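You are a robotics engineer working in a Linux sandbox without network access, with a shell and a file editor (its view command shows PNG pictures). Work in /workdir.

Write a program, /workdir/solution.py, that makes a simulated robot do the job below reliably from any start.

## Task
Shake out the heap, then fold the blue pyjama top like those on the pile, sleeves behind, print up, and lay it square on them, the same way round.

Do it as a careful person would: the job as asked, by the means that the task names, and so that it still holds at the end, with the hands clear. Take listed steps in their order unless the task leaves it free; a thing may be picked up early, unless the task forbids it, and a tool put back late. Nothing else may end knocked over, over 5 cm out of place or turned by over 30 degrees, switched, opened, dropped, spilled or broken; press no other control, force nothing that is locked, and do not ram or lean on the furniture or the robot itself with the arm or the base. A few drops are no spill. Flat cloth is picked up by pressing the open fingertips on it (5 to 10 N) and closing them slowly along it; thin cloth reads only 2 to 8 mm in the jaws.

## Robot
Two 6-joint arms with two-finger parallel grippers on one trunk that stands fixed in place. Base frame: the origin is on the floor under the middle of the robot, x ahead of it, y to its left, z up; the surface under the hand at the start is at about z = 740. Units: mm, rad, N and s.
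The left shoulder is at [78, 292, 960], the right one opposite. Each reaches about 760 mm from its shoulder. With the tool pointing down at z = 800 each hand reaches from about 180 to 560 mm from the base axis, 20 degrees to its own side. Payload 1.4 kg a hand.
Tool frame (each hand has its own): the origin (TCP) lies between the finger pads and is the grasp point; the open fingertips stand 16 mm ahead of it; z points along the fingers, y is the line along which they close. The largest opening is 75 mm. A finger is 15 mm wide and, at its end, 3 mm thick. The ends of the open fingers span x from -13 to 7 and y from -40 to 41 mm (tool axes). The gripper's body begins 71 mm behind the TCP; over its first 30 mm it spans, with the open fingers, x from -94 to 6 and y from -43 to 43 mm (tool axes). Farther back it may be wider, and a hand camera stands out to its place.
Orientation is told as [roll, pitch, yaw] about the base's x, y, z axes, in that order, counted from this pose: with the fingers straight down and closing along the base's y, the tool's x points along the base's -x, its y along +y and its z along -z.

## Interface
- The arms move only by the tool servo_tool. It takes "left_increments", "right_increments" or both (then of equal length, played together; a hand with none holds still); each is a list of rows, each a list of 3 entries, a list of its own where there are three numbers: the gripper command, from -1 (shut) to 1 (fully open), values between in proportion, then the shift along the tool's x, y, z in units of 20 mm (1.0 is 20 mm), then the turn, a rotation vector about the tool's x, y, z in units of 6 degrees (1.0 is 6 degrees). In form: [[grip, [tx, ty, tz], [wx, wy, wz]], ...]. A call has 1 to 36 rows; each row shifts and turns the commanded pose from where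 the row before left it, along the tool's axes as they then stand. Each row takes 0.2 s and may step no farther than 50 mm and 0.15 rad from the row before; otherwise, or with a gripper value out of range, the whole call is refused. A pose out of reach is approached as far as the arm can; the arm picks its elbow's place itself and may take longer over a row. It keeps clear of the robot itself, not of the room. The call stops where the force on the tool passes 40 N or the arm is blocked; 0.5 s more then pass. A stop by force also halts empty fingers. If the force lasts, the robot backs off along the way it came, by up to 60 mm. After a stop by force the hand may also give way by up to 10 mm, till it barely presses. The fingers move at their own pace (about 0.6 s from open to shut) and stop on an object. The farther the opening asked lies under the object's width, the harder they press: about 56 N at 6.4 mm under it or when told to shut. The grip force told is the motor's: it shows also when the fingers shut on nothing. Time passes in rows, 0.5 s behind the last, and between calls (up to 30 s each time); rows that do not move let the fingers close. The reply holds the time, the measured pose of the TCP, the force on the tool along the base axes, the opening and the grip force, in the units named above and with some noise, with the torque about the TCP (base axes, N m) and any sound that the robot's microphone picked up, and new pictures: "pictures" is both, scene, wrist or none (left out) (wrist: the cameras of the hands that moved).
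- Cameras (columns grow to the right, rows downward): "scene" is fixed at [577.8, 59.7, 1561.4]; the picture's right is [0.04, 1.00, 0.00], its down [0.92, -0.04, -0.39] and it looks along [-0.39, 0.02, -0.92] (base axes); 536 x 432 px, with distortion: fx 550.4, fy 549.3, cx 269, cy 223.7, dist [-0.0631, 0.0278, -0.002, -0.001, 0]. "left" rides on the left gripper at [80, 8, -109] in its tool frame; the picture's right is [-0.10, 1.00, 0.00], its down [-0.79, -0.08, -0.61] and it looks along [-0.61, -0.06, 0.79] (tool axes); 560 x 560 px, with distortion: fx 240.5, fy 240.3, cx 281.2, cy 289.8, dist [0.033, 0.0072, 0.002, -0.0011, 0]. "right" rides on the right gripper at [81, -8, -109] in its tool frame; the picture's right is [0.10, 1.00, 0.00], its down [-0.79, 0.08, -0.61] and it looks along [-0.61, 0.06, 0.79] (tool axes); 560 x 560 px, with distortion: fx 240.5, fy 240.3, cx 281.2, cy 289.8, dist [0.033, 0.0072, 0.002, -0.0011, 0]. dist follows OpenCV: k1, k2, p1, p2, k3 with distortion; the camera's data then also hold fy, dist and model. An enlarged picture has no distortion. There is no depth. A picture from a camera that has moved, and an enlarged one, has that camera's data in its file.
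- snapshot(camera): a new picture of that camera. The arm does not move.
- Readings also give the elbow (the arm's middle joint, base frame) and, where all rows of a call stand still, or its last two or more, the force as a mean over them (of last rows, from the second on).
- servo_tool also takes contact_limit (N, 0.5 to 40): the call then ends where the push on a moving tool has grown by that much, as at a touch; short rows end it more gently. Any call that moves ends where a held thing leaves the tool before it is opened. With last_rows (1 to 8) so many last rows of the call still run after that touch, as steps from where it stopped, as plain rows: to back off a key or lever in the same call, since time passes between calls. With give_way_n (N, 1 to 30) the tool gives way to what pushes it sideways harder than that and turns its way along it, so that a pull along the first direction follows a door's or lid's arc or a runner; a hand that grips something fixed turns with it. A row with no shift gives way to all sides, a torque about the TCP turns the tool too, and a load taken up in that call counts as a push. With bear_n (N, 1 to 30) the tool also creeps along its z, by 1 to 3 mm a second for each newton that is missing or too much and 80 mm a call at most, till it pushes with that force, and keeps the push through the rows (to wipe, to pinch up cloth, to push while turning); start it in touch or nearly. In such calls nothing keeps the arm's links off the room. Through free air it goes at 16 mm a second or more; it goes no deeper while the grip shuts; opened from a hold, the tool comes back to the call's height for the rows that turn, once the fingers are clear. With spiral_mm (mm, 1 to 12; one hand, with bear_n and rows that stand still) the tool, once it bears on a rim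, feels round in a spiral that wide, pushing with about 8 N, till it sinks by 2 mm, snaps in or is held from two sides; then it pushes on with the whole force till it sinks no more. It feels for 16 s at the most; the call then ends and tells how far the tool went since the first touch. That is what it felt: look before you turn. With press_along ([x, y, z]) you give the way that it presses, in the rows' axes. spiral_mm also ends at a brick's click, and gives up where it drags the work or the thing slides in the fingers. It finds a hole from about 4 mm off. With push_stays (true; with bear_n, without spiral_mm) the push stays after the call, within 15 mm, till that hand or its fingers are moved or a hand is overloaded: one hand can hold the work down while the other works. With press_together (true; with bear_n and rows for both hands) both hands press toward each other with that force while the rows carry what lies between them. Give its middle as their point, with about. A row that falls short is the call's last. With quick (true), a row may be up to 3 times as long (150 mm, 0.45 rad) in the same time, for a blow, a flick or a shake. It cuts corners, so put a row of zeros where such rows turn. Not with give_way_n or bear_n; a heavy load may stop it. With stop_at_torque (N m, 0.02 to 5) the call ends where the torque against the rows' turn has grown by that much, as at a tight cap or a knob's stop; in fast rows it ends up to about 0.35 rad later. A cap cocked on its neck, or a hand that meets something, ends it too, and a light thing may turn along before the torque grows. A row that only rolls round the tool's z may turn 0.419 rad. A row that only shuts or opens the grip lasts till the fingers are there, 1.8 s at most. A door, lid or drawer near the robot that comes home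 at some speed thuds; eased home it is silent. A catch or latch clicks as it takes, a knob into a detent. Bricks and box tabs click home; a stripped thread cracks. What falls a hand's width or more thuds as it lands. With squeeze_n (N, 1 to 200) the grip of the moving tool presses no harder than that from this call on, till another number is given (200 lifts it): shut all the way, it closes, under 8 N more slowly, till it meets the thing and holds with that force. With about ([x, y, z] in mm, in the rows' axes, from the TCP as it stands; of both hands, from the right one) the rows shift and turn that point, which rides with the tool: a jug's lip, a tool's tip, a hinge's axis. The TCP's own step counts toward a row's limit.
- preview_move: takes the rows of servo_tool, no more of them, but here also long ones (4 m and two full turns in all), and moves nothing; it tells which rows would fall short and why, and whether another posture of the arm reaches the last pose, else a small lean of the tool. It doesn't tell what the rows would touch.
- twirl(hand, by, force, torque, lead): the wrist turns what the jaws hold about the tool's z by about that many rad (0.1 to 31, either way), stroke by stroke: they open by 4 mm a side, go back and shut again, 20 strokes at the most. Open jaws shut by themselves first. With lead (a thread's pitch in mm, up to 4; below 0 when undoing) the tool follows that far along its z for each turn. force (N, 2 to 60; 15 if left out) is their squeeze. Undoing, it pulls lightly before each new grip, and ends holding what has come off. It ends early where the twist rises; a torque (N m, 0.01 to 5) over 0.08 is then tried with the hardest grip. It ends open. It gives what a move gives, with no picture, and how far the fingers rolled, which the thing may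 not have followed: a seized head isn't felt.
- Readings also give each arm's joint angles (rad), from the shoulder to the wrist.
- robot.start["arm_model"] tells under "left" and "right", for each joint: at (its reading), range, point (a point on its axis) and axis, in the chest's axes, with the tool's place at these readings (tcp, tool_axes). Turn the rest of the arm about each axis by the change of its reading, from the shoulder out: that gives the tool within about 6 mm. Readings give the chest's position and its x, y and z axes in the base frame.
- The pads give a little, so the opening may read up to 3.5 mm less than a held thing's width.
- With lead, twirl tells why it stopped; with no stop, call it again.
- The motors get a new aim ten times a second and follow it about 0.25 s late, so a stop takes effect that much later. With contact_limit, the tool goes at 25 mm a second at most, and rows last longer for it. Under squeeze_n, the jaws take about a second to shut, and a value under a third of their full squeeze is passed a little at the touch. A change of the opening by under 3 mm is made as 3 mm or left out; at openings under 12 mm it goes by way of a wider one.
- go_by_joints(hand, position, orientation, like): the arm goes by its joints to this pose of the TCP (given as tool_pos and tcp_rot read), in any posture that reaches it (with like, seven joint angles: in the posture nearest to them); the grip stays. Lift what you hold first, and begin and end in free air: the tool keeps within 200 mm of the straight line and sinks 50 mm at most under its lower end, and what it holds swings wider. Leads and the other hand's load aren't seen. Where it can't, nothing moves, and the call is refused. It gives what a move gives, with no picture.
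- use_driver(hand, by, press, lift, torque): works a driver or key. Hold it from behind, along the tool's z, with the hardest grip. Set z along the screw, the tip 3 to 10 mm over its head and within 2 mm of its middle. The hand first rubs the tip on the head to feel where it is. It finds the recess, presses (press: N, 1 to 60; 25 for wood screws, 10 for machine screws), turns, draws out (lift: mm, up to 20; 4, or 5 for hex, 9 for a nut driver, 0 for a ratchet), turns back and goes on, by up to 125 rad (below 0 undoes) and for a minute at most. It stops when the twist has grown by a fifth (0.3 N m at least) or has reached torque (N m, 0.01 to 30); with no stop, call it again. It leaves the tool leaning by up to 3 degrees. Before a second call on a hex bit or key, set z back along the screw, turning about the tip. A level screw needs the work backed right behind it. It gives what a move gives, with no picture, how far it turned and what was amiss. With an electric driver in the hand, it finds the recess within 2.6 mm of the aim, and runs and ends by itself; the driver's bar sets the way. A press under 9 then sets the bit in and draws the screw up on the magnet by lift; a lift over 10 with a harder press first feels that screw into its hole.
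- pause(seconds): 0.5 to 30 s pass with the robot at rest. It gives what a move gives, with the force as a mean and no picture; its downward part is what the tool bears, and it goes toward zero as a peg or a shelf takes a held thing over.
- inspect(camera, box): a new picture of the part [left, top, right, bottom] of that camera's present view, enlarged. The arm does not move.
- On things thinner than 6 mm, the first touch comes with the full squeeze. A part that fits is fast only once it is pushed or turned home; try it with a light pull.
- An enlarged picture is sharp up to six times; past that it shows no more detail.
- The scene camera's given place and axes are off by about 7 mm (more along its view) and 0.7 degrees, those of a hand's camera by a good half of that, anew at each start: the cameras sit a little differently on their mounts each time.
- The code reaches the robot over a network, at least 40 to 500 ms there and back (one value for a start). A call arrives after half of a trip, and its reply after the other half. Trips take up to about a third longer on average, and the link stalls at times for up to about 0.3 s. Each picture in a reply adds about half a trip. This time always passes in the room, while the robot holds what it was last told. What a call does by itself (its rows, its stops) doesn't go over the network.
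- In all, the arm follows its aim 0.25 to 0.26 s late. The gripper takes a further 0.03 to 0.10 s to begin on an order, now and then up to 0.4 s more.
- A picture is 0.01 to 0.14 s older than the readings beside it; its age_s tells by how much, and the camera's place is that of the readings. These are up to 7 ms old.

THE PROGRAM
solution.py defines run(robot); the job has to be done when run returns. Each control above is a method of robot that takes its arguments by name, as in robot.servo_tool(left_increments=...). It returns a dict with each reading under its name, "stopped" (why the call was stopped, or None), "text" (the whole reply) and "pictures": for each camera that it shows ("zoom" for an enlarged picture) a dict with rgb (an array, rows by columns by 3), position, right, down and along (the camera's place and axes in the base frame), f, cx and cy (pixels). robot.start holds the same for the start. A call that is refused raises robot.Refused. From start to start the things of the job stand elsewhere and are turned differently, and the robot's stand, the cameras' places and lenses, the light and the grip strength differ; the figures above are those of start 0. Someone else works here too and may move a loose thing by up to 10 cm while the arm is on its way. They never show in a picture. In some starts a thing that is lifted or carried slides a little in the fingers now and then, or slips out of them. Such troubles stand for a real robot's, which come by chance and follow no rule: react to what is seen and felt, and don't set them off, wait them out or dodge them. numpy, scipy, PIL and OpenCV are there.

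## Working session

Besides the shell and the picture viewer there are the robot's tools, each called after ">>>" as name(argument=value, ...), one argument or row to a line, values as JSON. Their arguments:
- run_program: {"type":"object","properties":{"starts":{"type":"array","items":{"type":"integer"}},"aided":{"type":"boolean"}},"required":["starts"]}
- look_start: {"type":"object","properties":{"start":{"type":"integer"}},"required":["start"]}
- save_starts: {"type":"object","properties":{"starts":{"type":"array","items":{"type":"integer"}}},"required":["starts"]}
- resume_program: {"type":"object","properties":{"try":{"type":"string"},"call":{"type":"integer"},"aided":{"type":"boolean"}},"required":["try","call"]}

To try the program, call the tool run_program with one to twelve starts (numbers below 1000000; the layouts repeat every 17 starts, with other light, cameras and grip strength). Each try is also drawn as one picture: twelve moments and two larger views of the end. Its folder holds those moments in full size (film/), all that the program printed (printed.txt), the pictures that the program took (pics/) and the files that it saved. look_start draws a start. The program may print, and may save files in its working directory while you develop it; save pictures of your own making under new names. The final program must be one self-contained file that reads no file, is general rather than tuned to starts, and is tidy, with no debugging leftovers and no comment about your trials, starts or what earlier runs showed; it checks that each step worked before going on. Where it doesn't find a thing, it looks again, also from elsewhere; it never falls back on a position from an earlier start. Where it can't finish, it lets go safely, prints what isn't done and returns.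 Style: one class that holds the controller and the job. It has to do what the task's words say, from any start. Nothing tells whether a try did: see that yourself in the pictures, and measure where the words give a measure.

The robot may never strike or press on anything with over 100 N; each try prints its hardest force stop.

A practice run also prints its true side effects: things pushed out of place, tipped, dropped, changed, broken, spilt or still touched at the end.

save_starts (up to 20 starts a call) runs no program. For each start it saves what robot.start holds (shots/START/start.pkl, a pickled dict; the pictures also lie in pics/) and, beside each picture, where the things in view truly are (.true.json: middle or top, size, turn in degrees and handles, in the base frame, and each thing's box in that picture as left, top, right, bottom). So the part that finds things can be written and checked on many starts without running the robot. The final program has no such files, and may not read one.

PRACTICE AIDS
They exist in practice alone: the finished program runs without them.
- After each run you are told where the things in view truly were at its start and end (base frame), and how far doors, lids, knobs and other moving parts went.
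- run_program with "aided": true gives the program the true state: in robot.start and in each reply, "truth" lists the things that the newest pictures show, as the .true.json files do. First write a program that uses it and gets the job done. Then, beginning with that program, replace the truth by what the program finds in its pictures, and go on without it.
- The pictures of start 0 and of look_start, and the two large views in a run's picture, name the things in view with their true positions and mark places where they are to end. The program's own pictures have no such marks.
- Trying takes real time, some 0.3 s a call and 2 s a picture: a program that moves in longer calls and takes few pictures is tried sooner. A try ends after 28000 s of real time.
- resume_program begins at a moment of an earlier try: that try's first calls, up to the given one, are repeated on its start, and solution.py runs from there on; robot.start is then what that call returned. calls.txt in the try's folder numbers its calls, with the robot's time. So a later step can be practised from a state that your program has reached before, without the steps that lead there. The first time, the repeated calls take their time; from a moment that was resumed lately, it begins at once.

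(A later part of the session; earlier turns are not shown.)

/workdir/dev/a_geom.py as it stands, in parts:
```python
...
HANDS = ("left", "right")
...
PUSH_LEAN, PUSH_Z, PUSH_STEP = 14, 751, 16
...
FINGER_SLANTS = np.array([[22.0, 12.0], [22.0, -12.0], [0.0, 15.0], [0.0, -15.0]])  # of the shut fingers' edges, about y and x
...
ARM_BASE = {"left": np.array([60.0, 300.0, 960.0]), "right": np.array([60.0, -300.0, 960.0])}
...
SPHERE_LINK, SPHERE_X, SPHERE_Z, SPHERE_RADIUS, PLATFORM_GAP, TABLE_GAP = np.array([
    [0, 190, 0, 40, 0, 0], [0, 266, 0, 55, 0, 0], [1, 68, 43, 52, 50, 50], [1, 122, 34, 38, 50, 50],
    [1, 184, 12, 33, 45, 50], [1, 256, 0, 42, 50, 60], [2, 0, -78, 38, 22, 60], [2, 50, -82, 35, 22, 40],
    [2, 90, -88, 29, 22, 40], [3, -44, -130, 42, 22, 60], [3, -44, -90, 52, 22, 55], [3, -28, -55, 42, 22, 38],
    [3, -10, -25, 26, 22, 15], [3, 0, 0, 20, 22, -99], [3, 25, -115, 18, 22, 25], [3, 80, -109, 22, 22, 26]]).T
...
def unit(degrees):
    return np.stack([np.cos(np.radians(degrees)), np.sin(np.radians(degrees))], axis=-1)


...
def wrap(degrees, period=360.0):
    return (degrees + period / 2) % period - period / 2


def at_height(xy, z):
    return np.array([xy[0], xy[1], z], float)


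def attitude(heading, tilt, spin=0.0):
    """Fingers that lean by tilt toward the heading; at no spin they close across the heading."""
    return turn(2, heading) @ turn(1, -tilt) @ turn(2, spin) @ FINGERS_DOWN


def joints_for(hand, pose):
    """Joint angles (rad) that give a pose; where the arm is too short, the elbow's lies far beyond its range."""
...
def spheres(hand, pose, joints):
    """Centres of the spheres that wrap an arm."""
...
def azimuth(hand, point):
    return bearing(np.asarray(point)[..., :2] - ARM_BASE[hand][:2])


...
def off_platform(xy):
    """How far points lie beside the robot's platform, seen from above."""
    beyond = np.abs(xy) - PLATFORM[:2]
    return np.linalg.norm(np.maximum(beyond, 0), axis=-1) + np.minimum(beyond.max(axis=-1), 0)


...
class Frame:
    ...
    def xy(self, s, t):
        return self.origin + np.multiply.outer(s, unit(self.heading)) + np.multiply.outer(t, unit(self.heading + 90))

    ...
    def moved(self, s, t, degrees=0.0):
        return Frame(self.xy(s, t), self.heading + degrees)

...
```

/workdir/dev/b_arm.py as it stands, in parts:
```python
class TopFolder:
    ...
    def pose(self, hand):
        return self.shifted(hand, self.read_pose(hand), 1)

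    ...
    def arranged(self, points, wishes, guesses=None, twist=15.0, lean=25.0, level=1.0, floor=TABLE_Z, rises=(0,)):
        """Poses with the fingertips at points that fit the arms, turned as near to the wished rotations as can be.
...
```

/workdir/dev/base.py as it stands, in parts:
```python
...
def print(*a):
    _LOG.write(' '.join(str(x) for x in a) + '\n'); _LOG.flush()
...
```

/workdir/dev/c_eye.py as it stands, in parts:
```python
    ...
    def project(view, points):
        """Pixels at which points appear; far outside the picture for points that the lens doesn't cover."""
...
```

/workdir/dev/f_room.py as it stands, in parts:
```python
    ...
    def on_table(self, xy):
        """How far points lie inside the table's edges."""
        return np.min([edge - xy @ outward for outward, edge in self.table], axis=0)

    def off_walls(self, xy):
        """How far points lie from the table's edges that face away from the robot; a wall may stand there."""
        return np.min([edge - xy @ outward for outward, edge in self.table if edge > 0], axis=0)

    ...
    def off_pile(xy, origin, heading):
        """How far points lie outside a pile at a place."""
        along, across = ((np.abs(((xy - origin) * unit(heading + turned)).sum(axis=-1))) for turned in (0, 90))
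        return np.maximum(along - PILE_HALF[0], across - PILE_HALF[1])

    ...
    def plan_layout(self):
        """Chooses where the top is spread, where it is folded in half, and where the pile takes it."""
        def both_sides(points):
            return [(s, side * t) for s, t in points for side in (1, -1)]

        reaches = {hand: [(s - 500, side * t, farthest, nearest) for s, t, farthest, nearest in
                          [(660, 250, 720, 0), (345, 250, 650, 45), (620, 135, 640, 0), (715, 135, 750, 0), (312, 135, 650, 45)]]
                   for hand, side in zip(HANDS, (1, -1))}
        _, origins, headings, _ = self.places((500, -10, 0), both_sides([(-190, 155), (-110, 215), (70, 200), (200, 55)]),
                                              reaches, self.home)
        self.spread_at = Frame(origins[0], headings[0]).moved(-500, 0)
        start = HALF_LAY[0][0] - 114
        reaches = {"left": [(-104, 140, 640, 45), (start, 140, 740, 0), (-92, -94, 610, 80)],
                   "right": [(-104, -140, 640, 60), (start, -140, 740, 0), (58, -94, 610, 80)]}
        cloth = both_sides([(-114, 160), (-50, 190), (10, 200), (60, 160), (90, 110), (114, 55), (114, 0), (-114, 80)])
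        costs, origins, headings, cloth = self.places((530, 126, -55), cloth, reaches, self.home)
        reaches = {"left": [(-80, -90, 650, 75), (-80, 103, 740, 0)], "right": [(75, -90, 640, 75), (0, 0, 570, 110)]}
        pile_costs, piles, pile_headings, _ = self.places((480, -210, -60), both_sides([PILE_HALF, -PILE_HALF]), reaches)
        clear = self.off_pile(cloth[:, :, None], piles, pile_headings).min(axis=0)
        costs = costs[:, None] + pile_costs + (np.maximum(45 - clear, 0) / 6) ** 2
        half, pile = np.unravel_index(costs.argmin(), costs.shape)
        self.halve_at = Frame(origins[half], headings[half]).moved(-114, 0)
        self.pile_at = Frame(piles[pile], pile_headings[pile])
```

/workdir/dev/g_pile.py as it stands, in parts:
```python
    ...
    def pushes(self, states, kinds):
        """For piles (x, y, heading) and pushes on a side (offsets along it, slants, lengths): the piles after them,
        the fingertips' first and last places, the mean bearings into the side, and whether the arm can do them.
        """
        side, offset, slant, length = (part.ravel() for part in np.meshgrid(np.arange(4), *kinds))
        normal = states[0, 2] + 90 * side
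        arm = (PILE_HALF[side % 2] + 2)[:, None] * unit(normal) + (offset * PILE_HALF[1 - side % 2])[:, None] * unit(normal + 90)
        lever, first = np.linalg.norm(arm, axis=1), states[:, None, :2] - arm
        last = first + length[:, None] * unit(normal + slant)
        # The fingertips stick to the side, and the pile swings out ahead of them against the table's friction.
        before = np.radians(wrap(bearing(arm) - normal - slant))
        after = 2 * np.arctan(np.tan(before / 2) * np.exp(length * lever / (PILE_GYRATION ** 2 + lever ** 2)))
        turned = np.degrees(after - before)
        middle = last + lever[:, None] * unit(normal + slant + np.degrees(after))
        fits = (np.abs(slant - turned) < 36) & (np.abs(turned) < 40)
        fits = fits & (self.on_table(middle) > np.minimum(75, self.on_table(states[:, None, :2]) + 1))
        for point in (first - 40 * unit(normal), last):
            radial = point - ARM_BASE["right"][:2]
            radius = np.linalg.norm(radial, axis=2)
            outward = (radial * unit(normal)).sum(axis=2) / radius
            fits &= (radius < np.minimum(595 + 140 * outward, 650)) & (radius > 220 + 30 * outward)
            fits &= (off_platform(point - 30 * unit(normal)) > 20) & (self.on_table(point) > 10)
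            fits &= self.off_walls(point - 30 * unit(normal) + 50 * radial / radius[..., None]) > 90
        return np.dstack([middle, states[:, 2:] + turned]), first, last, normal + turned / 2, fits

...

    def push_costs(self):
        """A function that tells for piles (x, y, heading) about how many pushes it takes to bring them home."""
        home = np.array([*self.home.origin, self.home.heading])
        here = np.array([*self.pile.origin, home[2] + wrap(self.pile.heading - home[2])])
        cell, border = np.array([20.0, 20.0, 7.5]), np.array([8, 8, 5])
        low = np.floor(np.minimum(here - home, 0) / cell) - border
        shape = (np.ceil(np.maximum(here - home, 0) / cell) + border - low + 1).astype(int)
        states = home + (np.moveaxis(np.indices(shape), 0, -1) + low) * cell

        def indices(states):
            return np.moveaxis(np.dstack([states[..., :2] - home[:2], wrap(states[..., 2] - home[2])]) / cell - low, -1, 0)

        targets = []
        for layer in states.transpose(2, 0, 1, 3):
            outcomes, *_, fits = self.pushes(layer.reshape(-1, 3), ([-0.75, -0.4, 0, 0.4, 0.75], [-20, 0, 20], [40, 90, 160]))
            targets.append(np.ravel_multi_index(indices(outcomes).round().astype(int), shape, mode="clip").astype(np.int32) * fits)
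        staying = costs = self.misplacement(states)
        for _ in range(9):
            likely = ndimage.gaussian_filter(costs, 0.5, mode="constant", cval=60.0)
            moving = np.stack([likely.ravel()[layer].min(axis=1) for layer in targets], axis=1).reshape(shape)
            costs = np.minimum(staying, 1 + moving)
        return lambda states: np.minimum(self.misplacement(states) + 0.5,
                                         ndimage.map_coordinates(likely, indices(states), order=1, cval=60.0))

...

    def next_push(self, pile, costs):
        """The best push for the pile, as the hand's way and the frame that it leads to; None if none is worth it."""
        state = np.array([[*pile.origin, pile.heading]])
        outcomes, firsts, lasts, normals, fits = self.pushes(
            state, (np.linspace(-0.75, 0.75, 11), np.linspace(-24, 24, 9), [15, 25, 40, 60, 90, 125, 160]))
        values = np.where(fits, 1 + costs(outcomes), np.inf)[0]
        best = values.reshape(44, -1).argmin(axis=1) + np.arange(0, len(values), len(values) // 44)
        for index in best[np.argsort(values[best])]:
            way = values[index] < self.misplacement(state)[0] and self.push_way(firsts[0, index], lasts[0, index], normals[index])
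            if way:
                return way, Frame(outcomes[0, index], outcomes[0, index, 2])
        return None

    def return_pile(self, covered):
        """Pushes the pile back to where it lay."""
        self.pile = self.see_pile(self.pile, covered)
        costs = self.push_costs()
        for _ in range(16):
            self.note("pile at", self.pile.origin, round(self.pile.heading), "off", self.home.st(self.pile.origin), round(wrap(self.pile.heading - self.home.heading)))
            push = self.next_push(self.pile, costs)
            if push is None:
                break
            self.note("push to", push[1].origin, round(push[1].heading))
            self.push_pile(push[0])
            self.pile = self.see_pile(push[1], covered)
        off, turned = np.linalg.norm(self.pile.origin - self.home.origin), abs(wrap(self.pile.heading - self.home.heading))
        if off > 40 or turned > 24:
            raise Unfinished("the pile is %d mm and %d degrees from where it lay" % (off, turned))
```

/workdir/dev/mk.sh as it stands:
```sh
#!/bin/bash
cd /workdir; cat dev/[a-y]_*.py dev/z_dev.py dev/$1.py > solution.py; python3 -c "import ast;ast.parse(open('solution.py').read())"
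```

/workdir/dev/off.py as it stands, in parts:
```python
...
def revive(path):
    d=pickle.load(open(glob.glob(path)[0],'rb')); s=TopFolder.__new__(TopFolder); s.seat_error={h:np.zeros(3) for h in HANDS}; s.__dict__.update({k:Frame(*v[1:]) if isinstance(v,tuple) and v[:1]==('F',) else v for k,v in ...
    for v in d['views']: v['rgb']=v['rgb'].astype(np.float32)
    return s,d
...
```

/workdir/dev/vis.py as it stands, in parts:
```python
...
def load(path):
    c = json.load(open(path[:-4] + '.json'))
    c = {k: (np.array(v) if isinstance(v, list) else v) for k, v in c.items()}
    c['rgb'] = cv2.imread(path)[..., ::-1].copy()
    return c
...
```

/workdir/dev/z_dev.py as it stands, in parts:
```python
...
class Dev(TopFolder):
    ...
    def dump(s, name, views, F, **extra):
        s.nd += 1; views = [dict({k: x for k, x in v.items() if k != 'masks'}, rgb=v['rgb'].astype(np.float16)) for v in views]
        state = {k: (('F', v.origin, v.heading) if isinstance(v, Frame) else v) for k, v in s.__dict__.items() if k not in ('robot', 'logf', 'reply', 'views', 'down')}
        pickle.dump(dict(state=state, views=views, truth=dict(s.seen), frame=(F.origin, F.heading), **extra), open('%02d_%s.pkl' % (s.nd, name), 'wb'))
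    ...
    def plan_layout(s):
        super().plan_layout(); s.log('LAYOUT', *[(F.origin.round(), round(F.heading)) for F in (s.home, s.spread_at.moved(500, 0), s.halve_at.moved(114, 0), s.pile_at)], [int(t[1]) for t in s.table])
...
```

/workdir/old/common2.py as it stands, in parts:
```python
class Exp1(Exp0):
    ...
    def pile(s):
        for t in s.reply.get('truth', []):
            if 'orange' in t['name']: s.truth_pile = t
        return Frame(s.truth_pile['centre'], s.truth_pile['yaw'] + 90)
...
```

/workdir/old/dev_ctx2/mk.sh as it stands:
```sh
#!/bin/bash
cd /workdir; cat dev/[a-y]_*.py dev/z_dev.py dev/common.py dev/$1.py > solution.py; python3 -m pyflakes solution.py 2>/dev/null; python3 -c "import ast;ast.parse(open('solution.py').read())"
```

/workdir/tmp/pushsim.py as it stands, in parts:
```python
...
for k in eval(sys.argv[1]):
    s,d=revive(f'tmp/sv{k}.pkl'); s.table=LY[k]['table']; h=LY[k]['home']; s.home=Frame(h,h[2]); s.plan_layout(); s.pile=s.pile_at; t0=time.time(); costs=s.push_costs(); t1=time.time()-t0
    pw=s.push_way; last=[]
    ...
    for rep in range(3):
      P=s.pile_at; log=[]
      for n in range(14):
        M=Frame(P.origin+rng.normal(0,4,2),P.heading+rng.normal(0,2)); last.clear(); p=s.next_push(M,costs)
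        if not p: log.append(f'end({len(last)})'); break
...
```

```bash
cd /workdir && python3 - <<'E'
p='dev/g_pile.py'; s=open(p).read()
s=s.replace('''    def push_costs(self):
        """A function that tells for piles (x, y, heading) about how many pushes it takes to bring them home."""''','''    def push_costs(self, near):
        """A function that tells for piles (x, y, heading) near one about how many pushes it takes to bring them home."""''')
s=s.replace("here = np.array([*self.pile.origin, home[2] + wrap(self.pile.heading - home[2])])","here = np.array([*near[:2], home[2] + wrap(near[2] - home[2])])")
s=s.replace("        costs = self.push_costs()\n","").replace("push = self.next_push(self.pile, costs)","push = self.next_push(self.pile)").replace("def next_push(self, pile, costs):","def next_push(self, pile):").replace("1 + costs(outcomes)","1 + self.pushes_home(outcomes)")
s=s.replace("+ 50 * radial / radius[..., None]) > 90","+ 50 * radial / radius[..., None]) > 75").replace("for _ in range(9):","for _ in range(12):")
open(p,'w').write(s)
p='dev/f_room.py'; s=open(p).read()
s=s.replace("""        clear = self.off_pile(cloth[:, :, None]""","""        self.pushes_home = self.push_costs((480, -210, -60))
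        pile_costs = pile_costs + 0.7 * self.pushes_home(np.c_[piles, pile_headings][None])[0]
        clear = self.off_pile(cloth[:, :, None]""")
open(p,'w').write(s)
p='dev/z_dev.py'; s=open(p).read()
s=s.replace("'views', 'down')","'views', 'down', 'pushes_home')")
open(p,'w').write(s)
p='tmp/pushsim.py'; s=open(p).read()
s=s.replace("s.plan_layout(); s.pile=s.pile_at; t0=time.time(); costs=s.push_costs(); t1=time.time()-t0","t0=time.time(); s.plan_layout(); s.pile=s.pile_at; costs=s.pushes_home; t1=time.time()-t0; print(k,'pile',s.pile_at.origin,round(s.pile_at.heading),'half',s.halve_at.xy(114,0),round(s.halve_at.heading))").replace("s.next_push(M,costs)","s.next_push(M)").replace("P=s.pile_at;","P=s.pile_at.moved(*rng.normal(0,(12,12,6)));")
open(p,'w').write(s)
E
(OMP_NUM_THREADS=1 python3 tmp/pushsim.py '[1,2,7,16]' 0 > tmp/o1 &  OMP_NUM_THREADS=1 python3 tmp/pushsim.py '[9,8,11,5]' 0; wait; cat tmp/o1)
```

```text
9 pile [525. -75.] -47 half [500. 246.] -44
9 18.6 13 :90>216/-74 :90>250/-53 :15>263/-52 :15>252/-52 :15>257/-50 :15>262/-46 :15>268/-50 :15>248/-51 :15>232/-56 :15>246/-54 :15>238/-59 :15>250/-52 :15>242/-57 :15>252/-62 cpu 3
9 18.6 13 :90>230/-85 :40>204/-76 :40>209/-67 :40>237/-56 :15>244/-52 :15>240/-53 :15>228/-54 :15>239/-54 :15>248/-59 :15>237/-59 :15>243/-57 :15>236/-62 :15>228/-58 :15>235/-61 cpu 3
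9 18.6 13 :125>219/-78 :40>199/-70 :90>251/-50 :15>242/-56 :15>226/-57 :15>230/-56 :15>236/-52 :15>253/-52 :15>240/-52 :15>235/-55 :15>253/-55 :15>246/-57 :15>239/-61 :15>236/-59 cpu 3
8 pile [ 450. -270.] -66 half [530. 126.] -55
8 6.4 5 1:125>371/-82 1:125>268/-69 :40>256/-61 :160>145/-32 :160>9/-7 end(0) cpu 2
8 6.4 5 1:90>244/-69 :125>323/-43 :90>248/-29 :160>105/-23 :125>7/-3 end(0) cpu 2
8 6.4 5 1:160>212/-66 :160>329/-37 :90>267/-17 :160>143/-31 :160>8/-14 end(0) cpu 2
11 pile [ 450. -270.] -66 half [530. 126.] -55
11 6.7 4 :90>283/-65 :160>151/-40 :160>20/-17 :40>6/-3 end(0) cpu 3
11 6.7 5 3:125>407/-76 :160>276/-60 :160>161/-33 :160>37/-5 :40>10/-1 end(0) cpu 3
11 6.7 6 3:40>290/-99 2:125>394/-87 :160>270/-69 :160>156/-38 :160>43/6 :40>8/2 end(0) cpu 3
5 pile [ 450. -240.] -68 half [530. 126.] -55
5 6.8 4 :160>292/-53 :160>151/-29 :160>21/-11 :40>24/-3 end(0) cpu 2
5 6.8 5 :160>330/-72 1:160>165/-70 :90>202/-49 :160>73/-23 :90>6/-8 end(0) cpu 2
5 6.8 5 :160>299/-63 :125>215/-43 :160>77/-24 :90>13/-9 :25>5/-2 end(0) cpu 2
1 pile [ 420. -390.] -84 half [ 440. -114.] -107
1 8.3 6 2:125>579/-55 :160>468/-19 :160>315/-30 :160>170/-33 :125>68/-22 :90>9/-2 end(0) cpu 5
1 8.3 6 3:125>584/-56 :160>446/-27 :160>285/-29 :160>145/-31 :160>24/6 :40>10/-2 end(0) cpu 5
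1 8.3 5 1:160>495/-42 :160>353/-42 :160>198/-24 :125>76/-14 :90>4/-6 end(0) cpu 5
2 pile [ 465. -270.] -66 half [500.  51.] -61
2 7.4 5 10:40>552/-12 :160>419/-19 :160>286/-29 :160>159/-5 :160>14/0 end(0) cpu 4
2 7.4 13 1:40>558/2 7:15>555/1 6:15>553/-2 6:15>562/-6 7:15>551/-6 5:15>559/-10 6:15>547/-10 4:15>545/-12 4:15>541/-14 5:60>501/-21 3:15>494/-22 4:40>465/-23 4:25>446/-24 4:40>402/-25 cpu 4
2 7.4 10 11:15>522/-3 8:15>513/-3 10:125>427/-7 :25>411/-8 :40>410/5 2:40>409/12 :160>254/20 1:125>125/23 1:25>141/22 1:160>16/2 end(0) cpu 4
7 pile [ 450. -240.] -68 half [530. 126.] -55
7 8.4 13 2:160>398/-66 :160>308/-31 :160>172/-20 :90>95/-22 11:15>86/-23 2:25>106/-18 7:15>114/-18 8:15>110/-18 6:15>125/-18 7:15>135/-18 8:15>145/-18 2:90>170/1 5:15>159/-1 5:15>164/2 cpu 4
7 8.4 13 3:25>498/-54 10:15>488/-55 10:15>511/-53 8:15>507/-56 9:15>491/-56 5:25>514/-54 5:15>525/-53 7:15>543/-51 5:15>542/-53 7:15>548/-55 6:15>554/-58 6:15>563/-65 7:15>556/-69 7:25>540/-70 cpu 4
7 8.4 13 7:15>505/-55 10:15>496/-55 10:15>520/-54 9:15>513/-55 6:15>525/-53 7:15>532/-57 9:15>517/-58 6:25>539/-55 7:15>546/-58 7:15>555/-63 8:15>539/-64 6:15>536/-67 7:15>523/-67 5:15>516/-68 cpu 4
16 pile [ 450. -300.] -69 half [485.   6.] -70
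16 8.0 6 1:125>560/-29 :160>469/-24 :160>369/9 :160>224/13 :160>90/-5 :90>2/-0 end(0) cpu 4
16 8.0 6 :125>561/-39 :160>436/-40 :160>290/-28 :125>185/-31 :160>64/-7 :60>9/-2 end(0) cpu 4
16 8.0 6 2:90>542/-37 :160>445/-32 :160>318/-3 :125>191/-1 :160>44/6 :40>2/1 end(0) cpu 4
```

```bash
cd /workdir && cat > tmp/dbg.py <<'E'
exec(open('/workdir/dev/off.py').read())
LY=pickle.load(open('tmp/layouts.pkl','rb'))
k=int(sys.argv[1])
s,d=revive(f'tmp/sv{k}.pkl'); s.table=LY[k]['table']
for normal in (0,-45,-90,-135,180,135,90,45):
    print('normal',normal)
    for x in range(660,-160,-40):
        row=''
        for y in range(-60,-900,-40):
            p=np.array([x,y],float); r=np.linalg.norm(p-ARM_BASE['right'][:2])
            if r>700 or off_platform(p)<-10 or s.on_table(p)<10: row+=' '; continue
            out=azimuth('right',p); slant=(FINGER_SLANTS@unit(normal-out)).max(); wish=attitude(normal,PUSH_LEAN+slant,out-normal)
            c,f=s.arranged({'right':at_height(p,751)},{'right':wish},twist=30,lean=8,rises=(0,90)); pose=f['right']
            edges = np.c_[np.tan(np.radians(FINGER_SLANTS)), np.ones(4)] @ pose[1].T
            centres = spheres("right", pose, joints_for("right", pose))[:, :2]
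            why='s' if np.isinf(c) else 'e' if (edges[:, :2] @ unit(normal) / edges[:, 2]).max() > 0.03 else 'w' if (s.off_walls(centres) - SPHERE_RADIUS).min() < 15 else ''
            o=np.cos(np.radians(normal-out)); m=(r<min(595+140*o,650))&(r>220+30*o)&(off_platform(p-30*unit(normal))>20)&(s.off_walls(p-30*unit(normal)+50*unit(out))>75)
            row+=(why.upper() if m else '.') if why else '#' if m else '+'
        print('%5d'%x,row)
E
OMP_NUM_THREADS=1 python3 tmp/dbg.py 7 > tmp/dbg.txt; cat > tmp/cols.py <<'E'
L=open('/workdir/tmp/dbg.txt').read().split('\n'); n=22; B=[L[i*n:i*n+n] for i in range(8)]
for r in range(n): print(''.join((b[r] if i==0 or r==0 else b[r][5:]).ljust(27 if i==0 else 22) for i,b in enumerate(B)))
E
python3 tmp/cols.py
```

```text
normal 0                   normal -45            normal -90            normal -135           normal 180            normal 135            normal 90             normal 45             
  660 ########+..           ########+++           .++++++#+++           .........+.           ...........           .+.+.......           ######.....           ######WW...          
  620 #########+..          #########++.          .+++#####++.          ....+....+.+          ............          ++.+........          #####W#W....          #######W....         
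  580 ##########+..         ##########++.         ++########++.         .....++......         .............         +............         #######WW....         ########W....        
  540 ###########+..        ###########++.        +##########+..        ...+.E####++..        ..............        #######E......        #######WWW....        #########W....       
  500 ############+..       ############++.       ############...       ...########+...       ...#######.....       #########W.....       ########WWW....       ##########W....      
  460 #############+..      #############++.      #############...      .###########....      E##########.....      ##########W.....      #########WWW....      ###########W....     
  420 ##############+..     ##############++.     ##############...     ############W....     ###########W.....     ##########WW.....     ##########WW.....     ############W....    
  380 ###############+..    ###############++.    ###############+..    #############W....    ############W.....    ###########WW.....    ###########WW.....    #############W....   
  340 ################+..   ################++.   ################+..   ##############W....   ############WW.....   ############WW.....   ############WWW....   ##############W....  
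  300 .........+++#####+..  ++++++++++++#####+++  #################+..  ##############WW....  #############WWW....  #############WW.....  #############WWW....  ++++++++..+####W.... 
  260 ..........++######+.+ ....+..++++.#######++ +......++++++#####+.. ++++++++++++####W.... ##############WWW.... +++++++++++###WW..... ++++++...++####WW.... +.++++..+.+######+...
  220            +#######..            +########+            ++######+.            +#####WW..            +###WWW...            #####W....            ######....            ########..
  180            +#####WWW.            +########W            ..#######+            .E#####WW.            +####WWW..            ######W...            #######...            #######W..
  140            +####WWW..            +#######..            .+#######+            .#######WW            +#####WWW.            #######...            #######...            #####WW...
  100            +###WWW...            ++####W...            ..######++            .#######++            +######W+.            #######...            ######W...            ####WW....
   60            +##WWW....            .+###W....            ..#####+..            .+#####++.            +######++.            ######+...            ####WW....            ###WW.....
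   20            +WWW.....             .###W....             ..####+..             ++####++.             +#####+..             #####..+.             ###W.....             ##WW..... 
  -20            .WW.....              .##W....              ..###+..              +####++.              +####...              ###W....              ##W.....              WWW.....  
  -60            .W.....               .#W....               ..W#+..               +###++.               +###...               ##W....               WW.....               WW.....   
 -100            ......                .W....                ..W+..                +##++.                +##...                WW....                W.....                W.....    
 -140            .....                 .....                 ..+..                 .#++.                 +#...                 W....                 .....                 .....     
```

```bash
cd /workdir && sed -i 's/(s.off_walls(p-30\*unit(normal)+50\*unit(out))>75)/(min(s.off_walls(p-k*unit(normal)+45*unit(out)) for k in (0,120))>62)/' tmp/dbg.py && OMP_NUM_THREADS=1 python3 tmp/dbg.py 7 > tmp/dbg.txt; python3 tmp/cols.py
python3 - <<'E'
p='/workdir/dev/g_pile.py'; s=open(p).read()
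s=s.replace("""            fits &= self.off_walls(point - 30 * unit(normal) + 50 * radial / radius[..., None]) > 75""","""            for back in (0, 120):
                fits &= self.off_walls(point - back * unit(normal) + 45 * radial / radius[..., None]) > 62""")
s=s.replace("off_platform(point - 30 * unit(normal)) > 20","off_platform(point - 30 * unit(normal)) > 12")
open(p,'w').write(s)
E
(OMP_NUM_THREADS=1 python3 tmp/pushsim.py '[2,7,16]' 0 > tmp/o1 &  OMP_NUM_THREADS=1 python3 tmp/pushsim.py '[1,7,2]' 1; wait; cat tmp/o1)
```

```text
normal 0                   normal -45            normal -90            normal -135           normal 180            normal 135            normal 90             normal 45             
  660 ########+..           ########+++           .++++++#+++           .........+.           ...........           .+.+.......           #####+.....           ######WW...          
  620 #########+..          #########++.          .+++#####++.          ....+....+.+          ............          ++.+........          #####W+.....          #######WW...         
  580 ##########+..         ##########++.         ++########++.         .....++......         .............         +............         #######......         ########WW...        
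  540 ###########+..        ###########++.        +##########+..        ...+.E#####+..        ..............        #######.......        #######W......        #########WW...       
  500 ############+..       ############++.       ############...       ...#########...       ...######+.....       ########+......       ########W......       ##########WW...      
  460 #############+..      #############++.      #############...      .###########W...      E#########+.....      #########+......      #########W......      ###########WW...     
  420 ##############+..     ##############++.     ##############...     ############WW...     ###########......     ##########.......     ##########W......     ############WW...    
  380 ###############+..    ###############++.    ###############+..    #############WW...    ############......    ###########.......    ###########W......    #############WW...   
  340 ################+..   ################++.   ################+..   ##############WW...   ############W......   ############.......   ############W......   ##############WW...  
  300 .........+++#####+..  ++++++++++++#####+++  #################+..  ##############WWW...  #############W......  #############.......  #############W......  ++++++++..+####WW... 
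  260 ..........++######+.+ ....+..++++.######+++ +......++++++#####+.. ++++++++++++####WW... ##############W...... +++++++++++###....... ++++++...++####...... +.++++..+.+#######...
  220            +#######..            +#######++            ++######+.            +#####WW..            +###W.....            ####+.....            #####+....            #######+..
  180            +#####W...            +########.            ..#######+            .E#####WW.            +####W....            #####+....            ######+...            ######+...
  140            +####W....            +#######W.            .+#######+            .#######W.            +#####W...            ######+...            ######+...            #####.....
  100            +###W.....            ++####WW..            ..######++            .#######++            +######W+.            #######...            #####+....            ####......
   60            +##W......            .+###WW...            ..#####+..            .+#####++.            +######++.            #######...            ####......            ###.......
   20            +WW......             .###WW...             ..####+..             ++####++.             +#####+..             #####W.+.             ###......             ##....... 
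  -20            .W......              .##WW...              ..###+..              +####++.              +####...              ###WW...              ##......              ........  
  -60            .......               .#WW...               ..W#+..               +###++.               +###...               ##WW...               W......               .......   
 -100            ......                .WW...                ..W+..                +##++.                +##...                WWW...                ......                ......    
 -140            .....                 .W...                 ..+..                 .#++.                 +#...                 WW...                 .....                 .....     
1 pile [ 420. -390.] -84 half [ 440. -114.] -107
1 8.5 7 3:125>706/-56 3:160>630/-43 :160>476/-35 :160>310/-34 :160>179/-40 :160>44/-17 :60>11/-8 end(0) cpu 6
1 8.5 7 2:125>699/-50 3:160>611/-41 :160>467/-42 :160>314/-40 :160>179/-39 :125>78/-16 :90>9/-4 end(0) cpu 6
1 8.5 5 3:125>580/-53 2:160>442/-25 :160>284/-27 :160>135/-29 :160>12/4 end(0) cpu 6
7 pile [ 450. -195.] -64 half [530. 141.] -54
7 11.8 13 :60>581/-45 1:160>587/-22 :25>599/-15 :15>594/-15 :15>591/-13 :15>589/-11 :15>601/-7 :15>589/-6 :15>584/-3 :90>503/-9 :160>383/-0 :160>315/12 :160>162/28 :90>88/17 cpu 5
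7 11.8 8 :125>569/-55 :125>487/-45 :160>374/-13 :160>247/1 :90>178/5 :25>189/7 :160>32/1 :25>14/2 end(0) cpu 5
7 11.8 8 1:40>540/-43 3:15>524/-44 2:90>533/-28 :160>432/-2 :160>333/20 :160>179/28 :160>31/16 2:40>3/8 end(0) cpu 5
2 pile [ 450. -285.] -68 half [500.  51.] -61
2 8.8 13 :90>465/6 :90>472/24 :90>426/44 2:160>291/34 6:60>328/24 2:160>175/22 2:40>137/20 2:40>165/11 2:15>170/9 2:15>150/10 3:15>165/10 2:90>87/19 1:60>142/26 1:160>14/4 cpu 5
2 8.8 11 :90>463/2 :15>462/6 :90>480/26 1:25>487/33 :40>460/39 1:60>404/42 2:160>262/34 2:60>290/28 3:160>148/13 3:15>166/9 1:160>19/-2 end(0) cpu 5
2 8.8 5 :125>406/-10 :90>338/-15 :160>200/6 1:125>78/11 :90>9/2 end(0) cpu 5
2 pile [ 450. -285.] -68 half [500.  51.] -61
2 8.8 13 :40>476/6 :15>476/7 :15>470/8 :15>463/7 :90>472/22 2:15>476/25 :60>444/40 :160>290/40 2:90>212/24 3:40>232/24 3:90>142/21 2:40>169/8 3:90>80/19 :90>165/11 cpu 5
2 8.8 12 1:125>436/-8 :60>391/-11 :40>384/-3 1:40>387/9 :90>328/32 3:60>279/36 5:60>229/36 1:60>253/28 :125>133/19 2:40>157/12 3:60>103/14 1:125>18/-4 end(0) cpu 5
2 8.8 12 :40>486/5 :15>478/5 :40>454/4 :15>446/3 :60>451/15 :90>406/34 1:160>260/31 4:40>280/30 1:125>169/17 3:40>140/22 2:40>154/15 :160>4/-1 end(0) cpu 5
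7 pile [ 450. -195.] -64 half [530. 141.] -54
7 11.8 11 1:160>438/-64 :125>372/-62 1:160>277/-29 1:90>196/-27 3:60>229/-12 3:40>198/-13 1:90>246/-0 :90>175/5 :60>203/9 :125>79/12 :90>10/9 end(0) cpu 5
7 11.8 10 :160>438/-65 :160>357/-60 :160>234/-36 2:60>212/-22 2:160>302/-7 :160>179/4 :60>200/8 :90>121/20 2:125>14/13 3:25>15/10 end(0) cpu 5
7 11.8 9 2:60>572/-40 2:40>545/-42 1:160>534/-11 :160>416/5 :160>296/15 :125>204/16 :90>124/29 4:40>120/19 2:125>9/7 end(0) cpu 5
16 pile [ 450. -300.] -69 half [485.   6.] -70
16 9.3 6 :90>545/-48 :160>425/-42 :160>310/-9 :160>158/-5 :90>75/-8 :90>21/-3 end(0) cpu 5
16 9.3 7 :90>489/-28 :90>511/-4 :90>446/2 :160>301/-6 :160>155/-15 :125>45/-12 :60>10/0 end(0) cpu 5
16 9.3 7 :90>573/-49 :160>452/-42 :125>368/-48 :160>260/-15 :160>111/-25 :90>57/-9 :60>7/-1 end(0) cpu 5
```

```bash
cd /workdir && cat > tmp/wall.py <<'E'
exec(open('/workdir/dev/off.py').read())
LY=pickle.load(open('tmp/layouts.pkl','rb')); ims=[]
for k in (2,7,16,14,9,5):
  s,d=revive(f'tmp/sv{k}.pkl'); V=[v for v in d['views'] if v['camera'] in HANDS]
  for side in (0,3):
    u,e=LY[k]['table'][side]; a=np.array([-u[1],u[0]]); c0=np.array(LY[k]['home'][:2])@a; sc=[]; D=np.arange(-40,400,10)
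    for dd in D:
        A,Z=np.meshgrid(np.arange(-600,600,4)+c0,np.arange(1300,780,-4)); P=np.dstack([(e+dd)*u[0]+A*a[0],(e+dd)*u[1]+A*a[1],Z]).astype(float); W=[]
        for v in V:
            uu,ww=s.project(v,P); g=cv2.remap(v['rgb'].mean(2),uu,ww,cv2.INTER_LINEAR); ok=cv2.erode(cv2.remap((v['rgb'].mean(2)>0.4).astype(np.uint8),uu,ww,cv2.INTER_NEAREST),np.ones((3,3)))
            ok=cv2.erode(cv2.morphologyEx(ok,cv2.MORPH_CLOSE,np.ones((13,13))),np.ones((13,13)))
            W.append((cv2.GaussianBlur(g,(0,0),1)-cv2.GaussianBlur(g,(0,0),4))*ok)
        sc.append(sum((W[i]*W[j]).sum() for i in range(len(W)) for j in range(i)))
    o=np.argsort(sc)[::-1][:3]; print(k,side,int(e),D[o],np.array(sc)[o].round(1))
E
OMP_NUM_THREADS=1 python3 tmp/wall.py
```

```text
2 0 825 [-30  10 330] [15.6 11.8 10.9]
2 3 712 [110 120  80] [3.9 3.6 3. ]
7 0 822 [270 260 280] [20.4 17.5 16.5]
7 3 593 [ 90 100 110] [4.1 4.  3.6]
16 0 877 [-40 -30 -20] [14.5 11.3  8. ]
16 3 777 [-10   0  10] [3.5 3.5 3.3]
14 0 870 [-40 -30 120] [14.4 12.5 12.2]
14 3 944 [50 40 30] [7.8 7.8 7.4]
9 0 919 [30 40 20] [19.5 16.2 14.3]
9 3 1082 [120 110 130] [30.3 27.  25.9]
5 0 859 [ 40  30 -30] [17.7 13.4 13.3]
5 3 952 [40 30 50] [8.  7.8 7.7]
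```

```bash
cd /workdir && sed -i 's/ \/ radius\[..., None\]) > 62/ \/ radius[..., None]) > 55/; s/SPHERE_RADIUS).min() < 15/SPHERE_RADIUS).min() < -12/' dev/g_pile.py
(OMP_NUM_THREADS=1 python3 tmp/pushsim.py '[2,7,16]' 0 > tmp/o1 &  OMP_NUM_THREADS=1 python3 tmp/pushsim.py '[1,7,2]' 1; wait; cat tmp/o1); dev/mk.sh exp11
```

```text
1 pile [ 420. -390.] -84 half [ 440. -114.] -107
1 8.4 6 :160>558/-58 :125>479/-32 :160>330/-40 :160>205/-46 :160>91/-22 :125>12/-2 end(0) cpu 8
1 8.4 5 :160>520/-70 :160>389/-44 :160>233/-47 :160>104/-28 :125>10/-9 end(0) cpu 8
1 8.4 5 :160>507/-70 :160>370/-52 :160>214/-48 :160>87/-18 :90>7/-2 end(0) cpu 8
7 pile [ 450. -195.] -64 half [530. 141.] -54
7 10.9 6 :90>555/-50 :125>493/-39 :160>382/-2 :160>303/28 :160>152/17 :160>7/14 end(0) cpu 5
7 10.9 7 :125>556/-26 3:90>557/-8 :160>440/16 :160>320/30 :125>253/18 :160>87/13 :90>7/2 end(0) cpu 5
7 10.9 6 :160>561/-43 :160>446/-44 :160>348/-6 :125>262/11 :160>110/17 :125>21/3 end(0) cpu 5
2 pile [ 450. -285.] -68 half [500.  51.] -61
2 8.5 7 :160>397/-6 :60>401/9 :125>315/32 :160>182/18 2:160>35/6 :25>19/4 :25>7/2 end(0) cpu 5
2 8.5 6 :90>443/4 :90>449/21 :90>396/39 :160>248/26 :160>90/15 :90>10/7 end(0) cpu 5
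2 8.5 6 :160>389/-13 :60>388/0 :160>281/32 :160>149/12 3:15>159/9 :160>8/6 end(0) cpu 5
2 pile [ 450. -285.] -68 half [500.  51.] -61
2 8.5 8 :60>464/5 :90>420/2 :90>472/21 1:40>482/30 :60>444/40 :160>289/36 :160>159/10 :160>17/4 end(0) cpu 6
2 8.5 9 :40>501/13 :40>502/20 :40>509/31 :40>483/40 1:160>352/40 :125>240/23 :160>86/18 :90>16/6 :25>12/3 end(0) cpu 6
2 8.5 4 :160>367/-13 :160>221/1 :160>65/16 :90>7/-6 end(0) cpu 6
7 pile [ 450. -195.] -64 half [530. 141.] -54
7 10.9 8 :90>559/-53 :160>448/-49 :160>354/-53 :160>216/-35 :160>297/-1 :90>251/12 :160>89/14 :90>5/6 end(0) cpu 6
7 10.9 7 :40>564/-55 :125>566/-51 :160>478/-40 :160>355/-12 :160>249/6 :160>98/15 :90>12/5 end(0) cpu 6
7 10.9 6 :90>589/-58 :160>457/-60 :160>355/-18 :160>252/8 :160>105/16 :90>11/10 end(0) cpu 6
16 pile [ 450. -300.] -69 half [485.   6.] -70
16 8.9 7 :90>570/-47 :160>441/-51 :125>376/-43 1:160>233/-24 :160>73/-16 :60>32/-8 :40>6/-5 end(0) cpu 6
16 8.9 5 :160>409/-45 :160>285/-22 :125>163/-34 :160>62/-1 :60>4/0 end(0) cpu 6
16 8.9 6 :160>420/-46 :40>418/-35 :160>301/-10 :160>162/-35 :160>31/-15 :60>8/1 end(0) cpu 6
```

>>> run_program(
  starts=[3,4,5,6,8,10,11,14,2,7,16,1],
  aided=true,
)

```text
start 3: the program ran to its end; ended at 145 s after 66 calls; force stops 0; side effects: none; picture: runs/026_start3/film.png
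truly, at the start (base frame, mm): blue pyjama top middle [360.0, 139.0, 771.0], its own corners (two of the hem, then the upper outer ends) [[291.0, 101.0, 741.0], [354.0, 139.0, 742.0], [447.0, 66.0, 741.0], [280.0, 186.0, 741.0]], the middle of its top edge [447.0, 151.0, 745.0], 21% lying open
truly, at the end (base frame, mm): blue pyjama top middle [360.0, 139.0, 771.0], its own corners (two of the hem, then the upper outer ends) [[291.0, 101.0, 741.0], [354.0, 139.0, 742.0], [447.0, 66.0, 741.0], [280.0, 186.0, 741.0]], the middle of its top edge [447.0, 151.0, 745.0], 21% lying open; folded orange pyjama top middle [392.0, -508.0, 771.0], turned -122.0 degrees; folded green pyjama top middle [385.0, -498.0, 750.0], turned -136.0 degrees

start 4: the program ran to its end; ended at 145 s after 77 calls; force stops 1, the hardest at 40 N; side effects: none; picture: runs/026_start4/film.png
truly, at the start (base frame, mm): blue pyjama top middle [475.0, 56.0, 771.0], its own corners (two of the hem, then the upper outer ends) [[398.0, 42.0, 741.0], [470.0, 58.0, 742.0], [536.0, -40.0, 741.0], [414.0, 126.0, 741.0]], the middle of its top edge [562.0, 40.0, 745.0], 21% lying open
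truly, at the end (base frame, mm): blue pyjama top middle [475.0, 56.0, 771.0], its own corners (two of the hem, then the upper outer ends) [[398.0, 42.0, 741.0], [470.0, 58.0, 742.0], [536.0, -40.0, 741.0], [414.0, 126.0, 741.0]], the middle of its top edge [562.0, 40.0, 745.0], 21% lying open

start 5: the program ran to its end; ended at 207 s after 102 calls; force stops 1, the hardest at 40 N; side effects: none; picture: runs/026_start5/film.png
truly, at the start (base frame, mm): blue pyjama top middle [436.0, 78.0, 771.0], its own corners (two of the hem, then the upper outer ends) [[358.0, 70.0, 741.0], [431.0, 80.0, 742.0], [488.0, -23.0, 741.0], [381.0, 153.0, 741.0]], the middle of its top edge [521.0, 55.0, 745.0], 20% lying open
truly, at the end (base frame, mm): blue pyjama top middle [445.0, 63.0, 765.0], its own corners (two of the hem, then the upper outer ends) [[357.0, 67.0, 741.0], [441.0, 69.0, 742.0], [491.0, -26.0, 741.0], [381.0, 153.0, 741.0]], the middle of its top edge [531.0, 48.0, 745.0], 22% lying open

start 6: the program ran to its end; ended at 103 s after 46 calls; force stops 0; side effects: none; picture: runs/026_start6/film.png
truly, at the start (base frame, mm): blue pyjama top middle [521.0, 175.0, 771.0], its own corners (two of the hem, then the upper outer ends) [[443.0, 182.0, 741.0], [516.0, 178.0, 742.0], [553.0, 66.0, 741.0], [481.0, 259.0, 741.0]], the middle of its top edge [600.0, 136.0, 745.0], 21% lying open
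truly, at the end (base frame, mm): blue pyjama top middle [521.0, 175.0, 771.0], its own corners (two of the hem, then the upper outer ends) [[443.0, 182.0, 741.0], [516.0, 178.0, 742.0], [553.0, 66.0, 741.0], [481.0, 259.0, 741.0]], the middle of its top edge [600.0, 136.0, 745.0], 21% lying open; folded orange pyjama top middle [454.0, -462.0, 771.0], turned -94.0 degrees; folded green pyjama top middle [441.0, -467.0, 750.0], turned -97.0 degrees

start 8: the program ran to its end; ended at 142 s after 71 calls; force stops 1, the hardest at 40 N; side effects: none; picture: runs/026_start8/film.png
truly, at the start (base frame, mm): blue pyjama top middle [493.0, 34.0, 771.0], its own corners (two of the hem, then the upper outer ends) [[421.0, 4.0, 741.0], [488.0, 35.0, 742.0], [572.0, -48.0, 741.0], [419.0, 90.0, 741.0]], the middle of its top edge [582.0, 36.0, 745.0], 21% lying open
truly, at the end (base frame, mm): blue pyjama top middle [493.0, 34.0, 771.0], its own corners (two of the hem, then the upper outer ends) [[421.0, 4.0, 741.0], [488.0, 35.0, 742.0], [572.0, -48.0, 741.0], [419.0, 90.0, 741.0]], the middle of its top edge [582.0, 36.0, 745.0], 21% lying open

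start 10: the program ran to its end; ended at 145 s after 72 calls; force stops 0; side effects: none; picture: runs/026_start10/film.png
truly, at the start (base frame, mm): blue pyjama top middle [433.0, 95.0, 771.0], its own corners (two of the hem, then the upper outer ends) [[355.0, 85.0, 741.0], [427.0, 97.0, 742.0], [487.0, -5.0, 741.0], [376.0, 168.0, 741.0]], the middle of its top edge [519.0, 74.0, 745.0], 20% lying open
truly, at the end (base frame, mm): blue pyjama top middle [433.0, 95.0, 771.0], its own corners (two of the hem, then the upper outer ends) [[355.0, 85.0, 741.0], [427.0, 97.0, 742.0], [487.0, -5.0, 741.0], [376.0, 168.0, 741.0]], the middle of its top edge [519.0, 74.0, 745.0], 20% lying open

start 11: the program ran to its end; ended at 192 s after 100 calls; force stops 0; side effects: none; picture: runs/026_start11/film.png
truly, at the start (base frame, mm): blue pyjama top middle [452.0, 57.0, 771.0], its own corners (two of the hem, then the upper outer ends) [[374.0, 61.0, 741.0], [447.0, 60.0, 742.0], [489.0, -50.0, 741.0], [409.0, 140.0, 741.0]], the middle of its top edge [533.0, 22.0, 745.0], 21% lying open
truly, at the end (base frame, mm): blue pyjama top middle [452.0, 57.0, 771.0], its own corners (two of the hem, then the upper outer ends) [[374.0, 61.0, 741.0], [447.0, 60.0, 742.0], [489.0, -50.0, 741.0], [409.0, 140.0, 741.0]], the middle of its top edge [533.0, 22.0, 745.0], 21% lying open

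start 14: the program ran to its end; ended at 175 s after 94 calls; force stops 0; side effects: none; picture: runs/026_start14/film.png
truly, at the start (base frame, mm): blue pyjama top middle [373.0, 100.0, 771.0], its own corners (two of the hem, then the upper outer ends) [[295.0, 90.0, 741.0], [367.0, 102.0, 742.0], [428.0, 1.0, 741.0], [315.0, 173.0, 741.0]], the middle of its top edge [459.0, 79.0, 745.0], 20% lying open
truly, at the end (base frame, mm): blue pyjama top middle [373.0, 100.0, 771.0], its own corners (two of the hem, then the upper outer ends) [[295.0, 90.0, 741.0], [367.0, 102.0, 742.0], [428.0, 1.0, 741.0], [315.0, 173.0, 741.0]], the middle of its top edge [459.0, 79.0, 745.0], 20% lying open

start 2: the program ran to its end; ended at 274 s after 145 calls; force stops 0; side effects: pyjama pile was pushed out of place; picture: runs/026_start2/film.png
truly, at the start (base frame, mm): blue pyjama top middle [428.0, 15.0, 771.0], its own corners (two of the hem, then the upper outer ends) [[379.0, 75.0, 741.0], [427.0, 20.0, 742.0], [373.0, -85.0, 741.0], [461.0, 102.0, 741.0]], the middle of its top edge [456.0, -69.0, 745.0], 21% lying open
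truly, at the end (base frame, mm): blue pyjama top middle [428.0, 15.0, 771.0], its own corners (two of the hem, then the upper outer ends) [[379.0, 75.0, 741.0], [427.0, 20.0, 742.0], [373.0, -85.0, 741.0], [461.0, 102.0, 741.0]], the middle of its top edge [456.0, -69.0, 745.0], 21% lying open; folded orange pyjama top middle [454.0, -447.0, 771.0], turned -170.0 degrees; folded green pyjama top middle [457.0, -442.0, 750.0], turned -172.0 degrees

start 7: the program ran to its end; ended at 278 s after 128 calls; force stops 0; side effects: none; picture: runs/026_start7/film.png
truly, at the start (base frame, mm): blue pyjama top middle [496.0, 72.0, 771.0], its own corners (two of the hem, then the upper outer ends) [[459.0, 140.0, 741.0], [496.0, 77.0, 742.0], [422.0, -15.0, 741.0], [544.0, 151.0, 741.0]], the middle of its top edge [507.0, -16.0, 745.0], 20% lying open
truly, at the end (base frame, mm): blue pyjama top middle [446.0, -228.0, 761.0], its own corners (two of the hem, then the upper outer ends) [[488.0, -104.0, 743.0], [424.0, -214.0, 742.0], [328.0, -240.0, 741.0], [562.0, -201.0, 741.0]], the middle of its top edge [388.0, -290.0, 744.0], 25% lying open

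start 16: the program ran to its end; ended at 298 s after 137 calls; force stops 0; side effects: pyjama pile was pushed out of place; picture: runs/026_start16/film.png
truly, at the start (base frame, mm): blue pyjama top middle [383.0, -106.0, 771.0], its own corners (two of the hem, then the upper outer ends) [[341.0, -41.0, 741.0], [383.0, -101.0, 742.0], [317.0, -198.0, 741.0], [425.0, -24.0, 741.0]], the middle of its top edge [401.0, -193.0, 745.0], 20% lying open
truly, at the end (base frame, mm): blue pyjama top middle [383.0, -106.0, 771.0], its own corners (two of the hem, then the upper outer ends) [[341.0, -41.0, 741.0], [383.0, -101.0, 742.0], [317.0, -198.0, 741.0], [425.0, -24.0, 741.0]], the middle of its top edge [401.0, -193.0, 745.0], 20% lying open; folded orange pyjama top middle [64.0, -666.0, 771.0], turned -141.0 degrees; folded green pyjama top middle [65.0, -667.0, 750.0], turned -143.0 degrees

start 1: the program ran to its end; ended at 227 s after 114 calls; force stops 0; side effects: none; picture: runs/026_start1/film.png
truly, at the start (base frame, mm): blue pyjama top middle [393.0, -330.0, 771.0], its own corners (two of the hem, then the upper outer ends) [[326.0, -289.0, 741.0], [390.0, -325.0, 742.0], [373.0, -442.0, 741.0], [395.0, -238.0, 741.0]], the middle of its top edge [446.0, -401.0, 745.0], 21% lying open
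truly, at the end (base frame, mm): blue pyjama top middle [398.0, -361.0, 763.0], its own corners (two of the hem, then the upper outer ends) [[317.0, -362.0, 741.0], [398.0, -365.0, 742.0], [431.0, -434.0, 741.0], [379.0, -210.0, 742.0]], the middle of its top edge [487.0, -401.0, 746.0], 23% lying open
```

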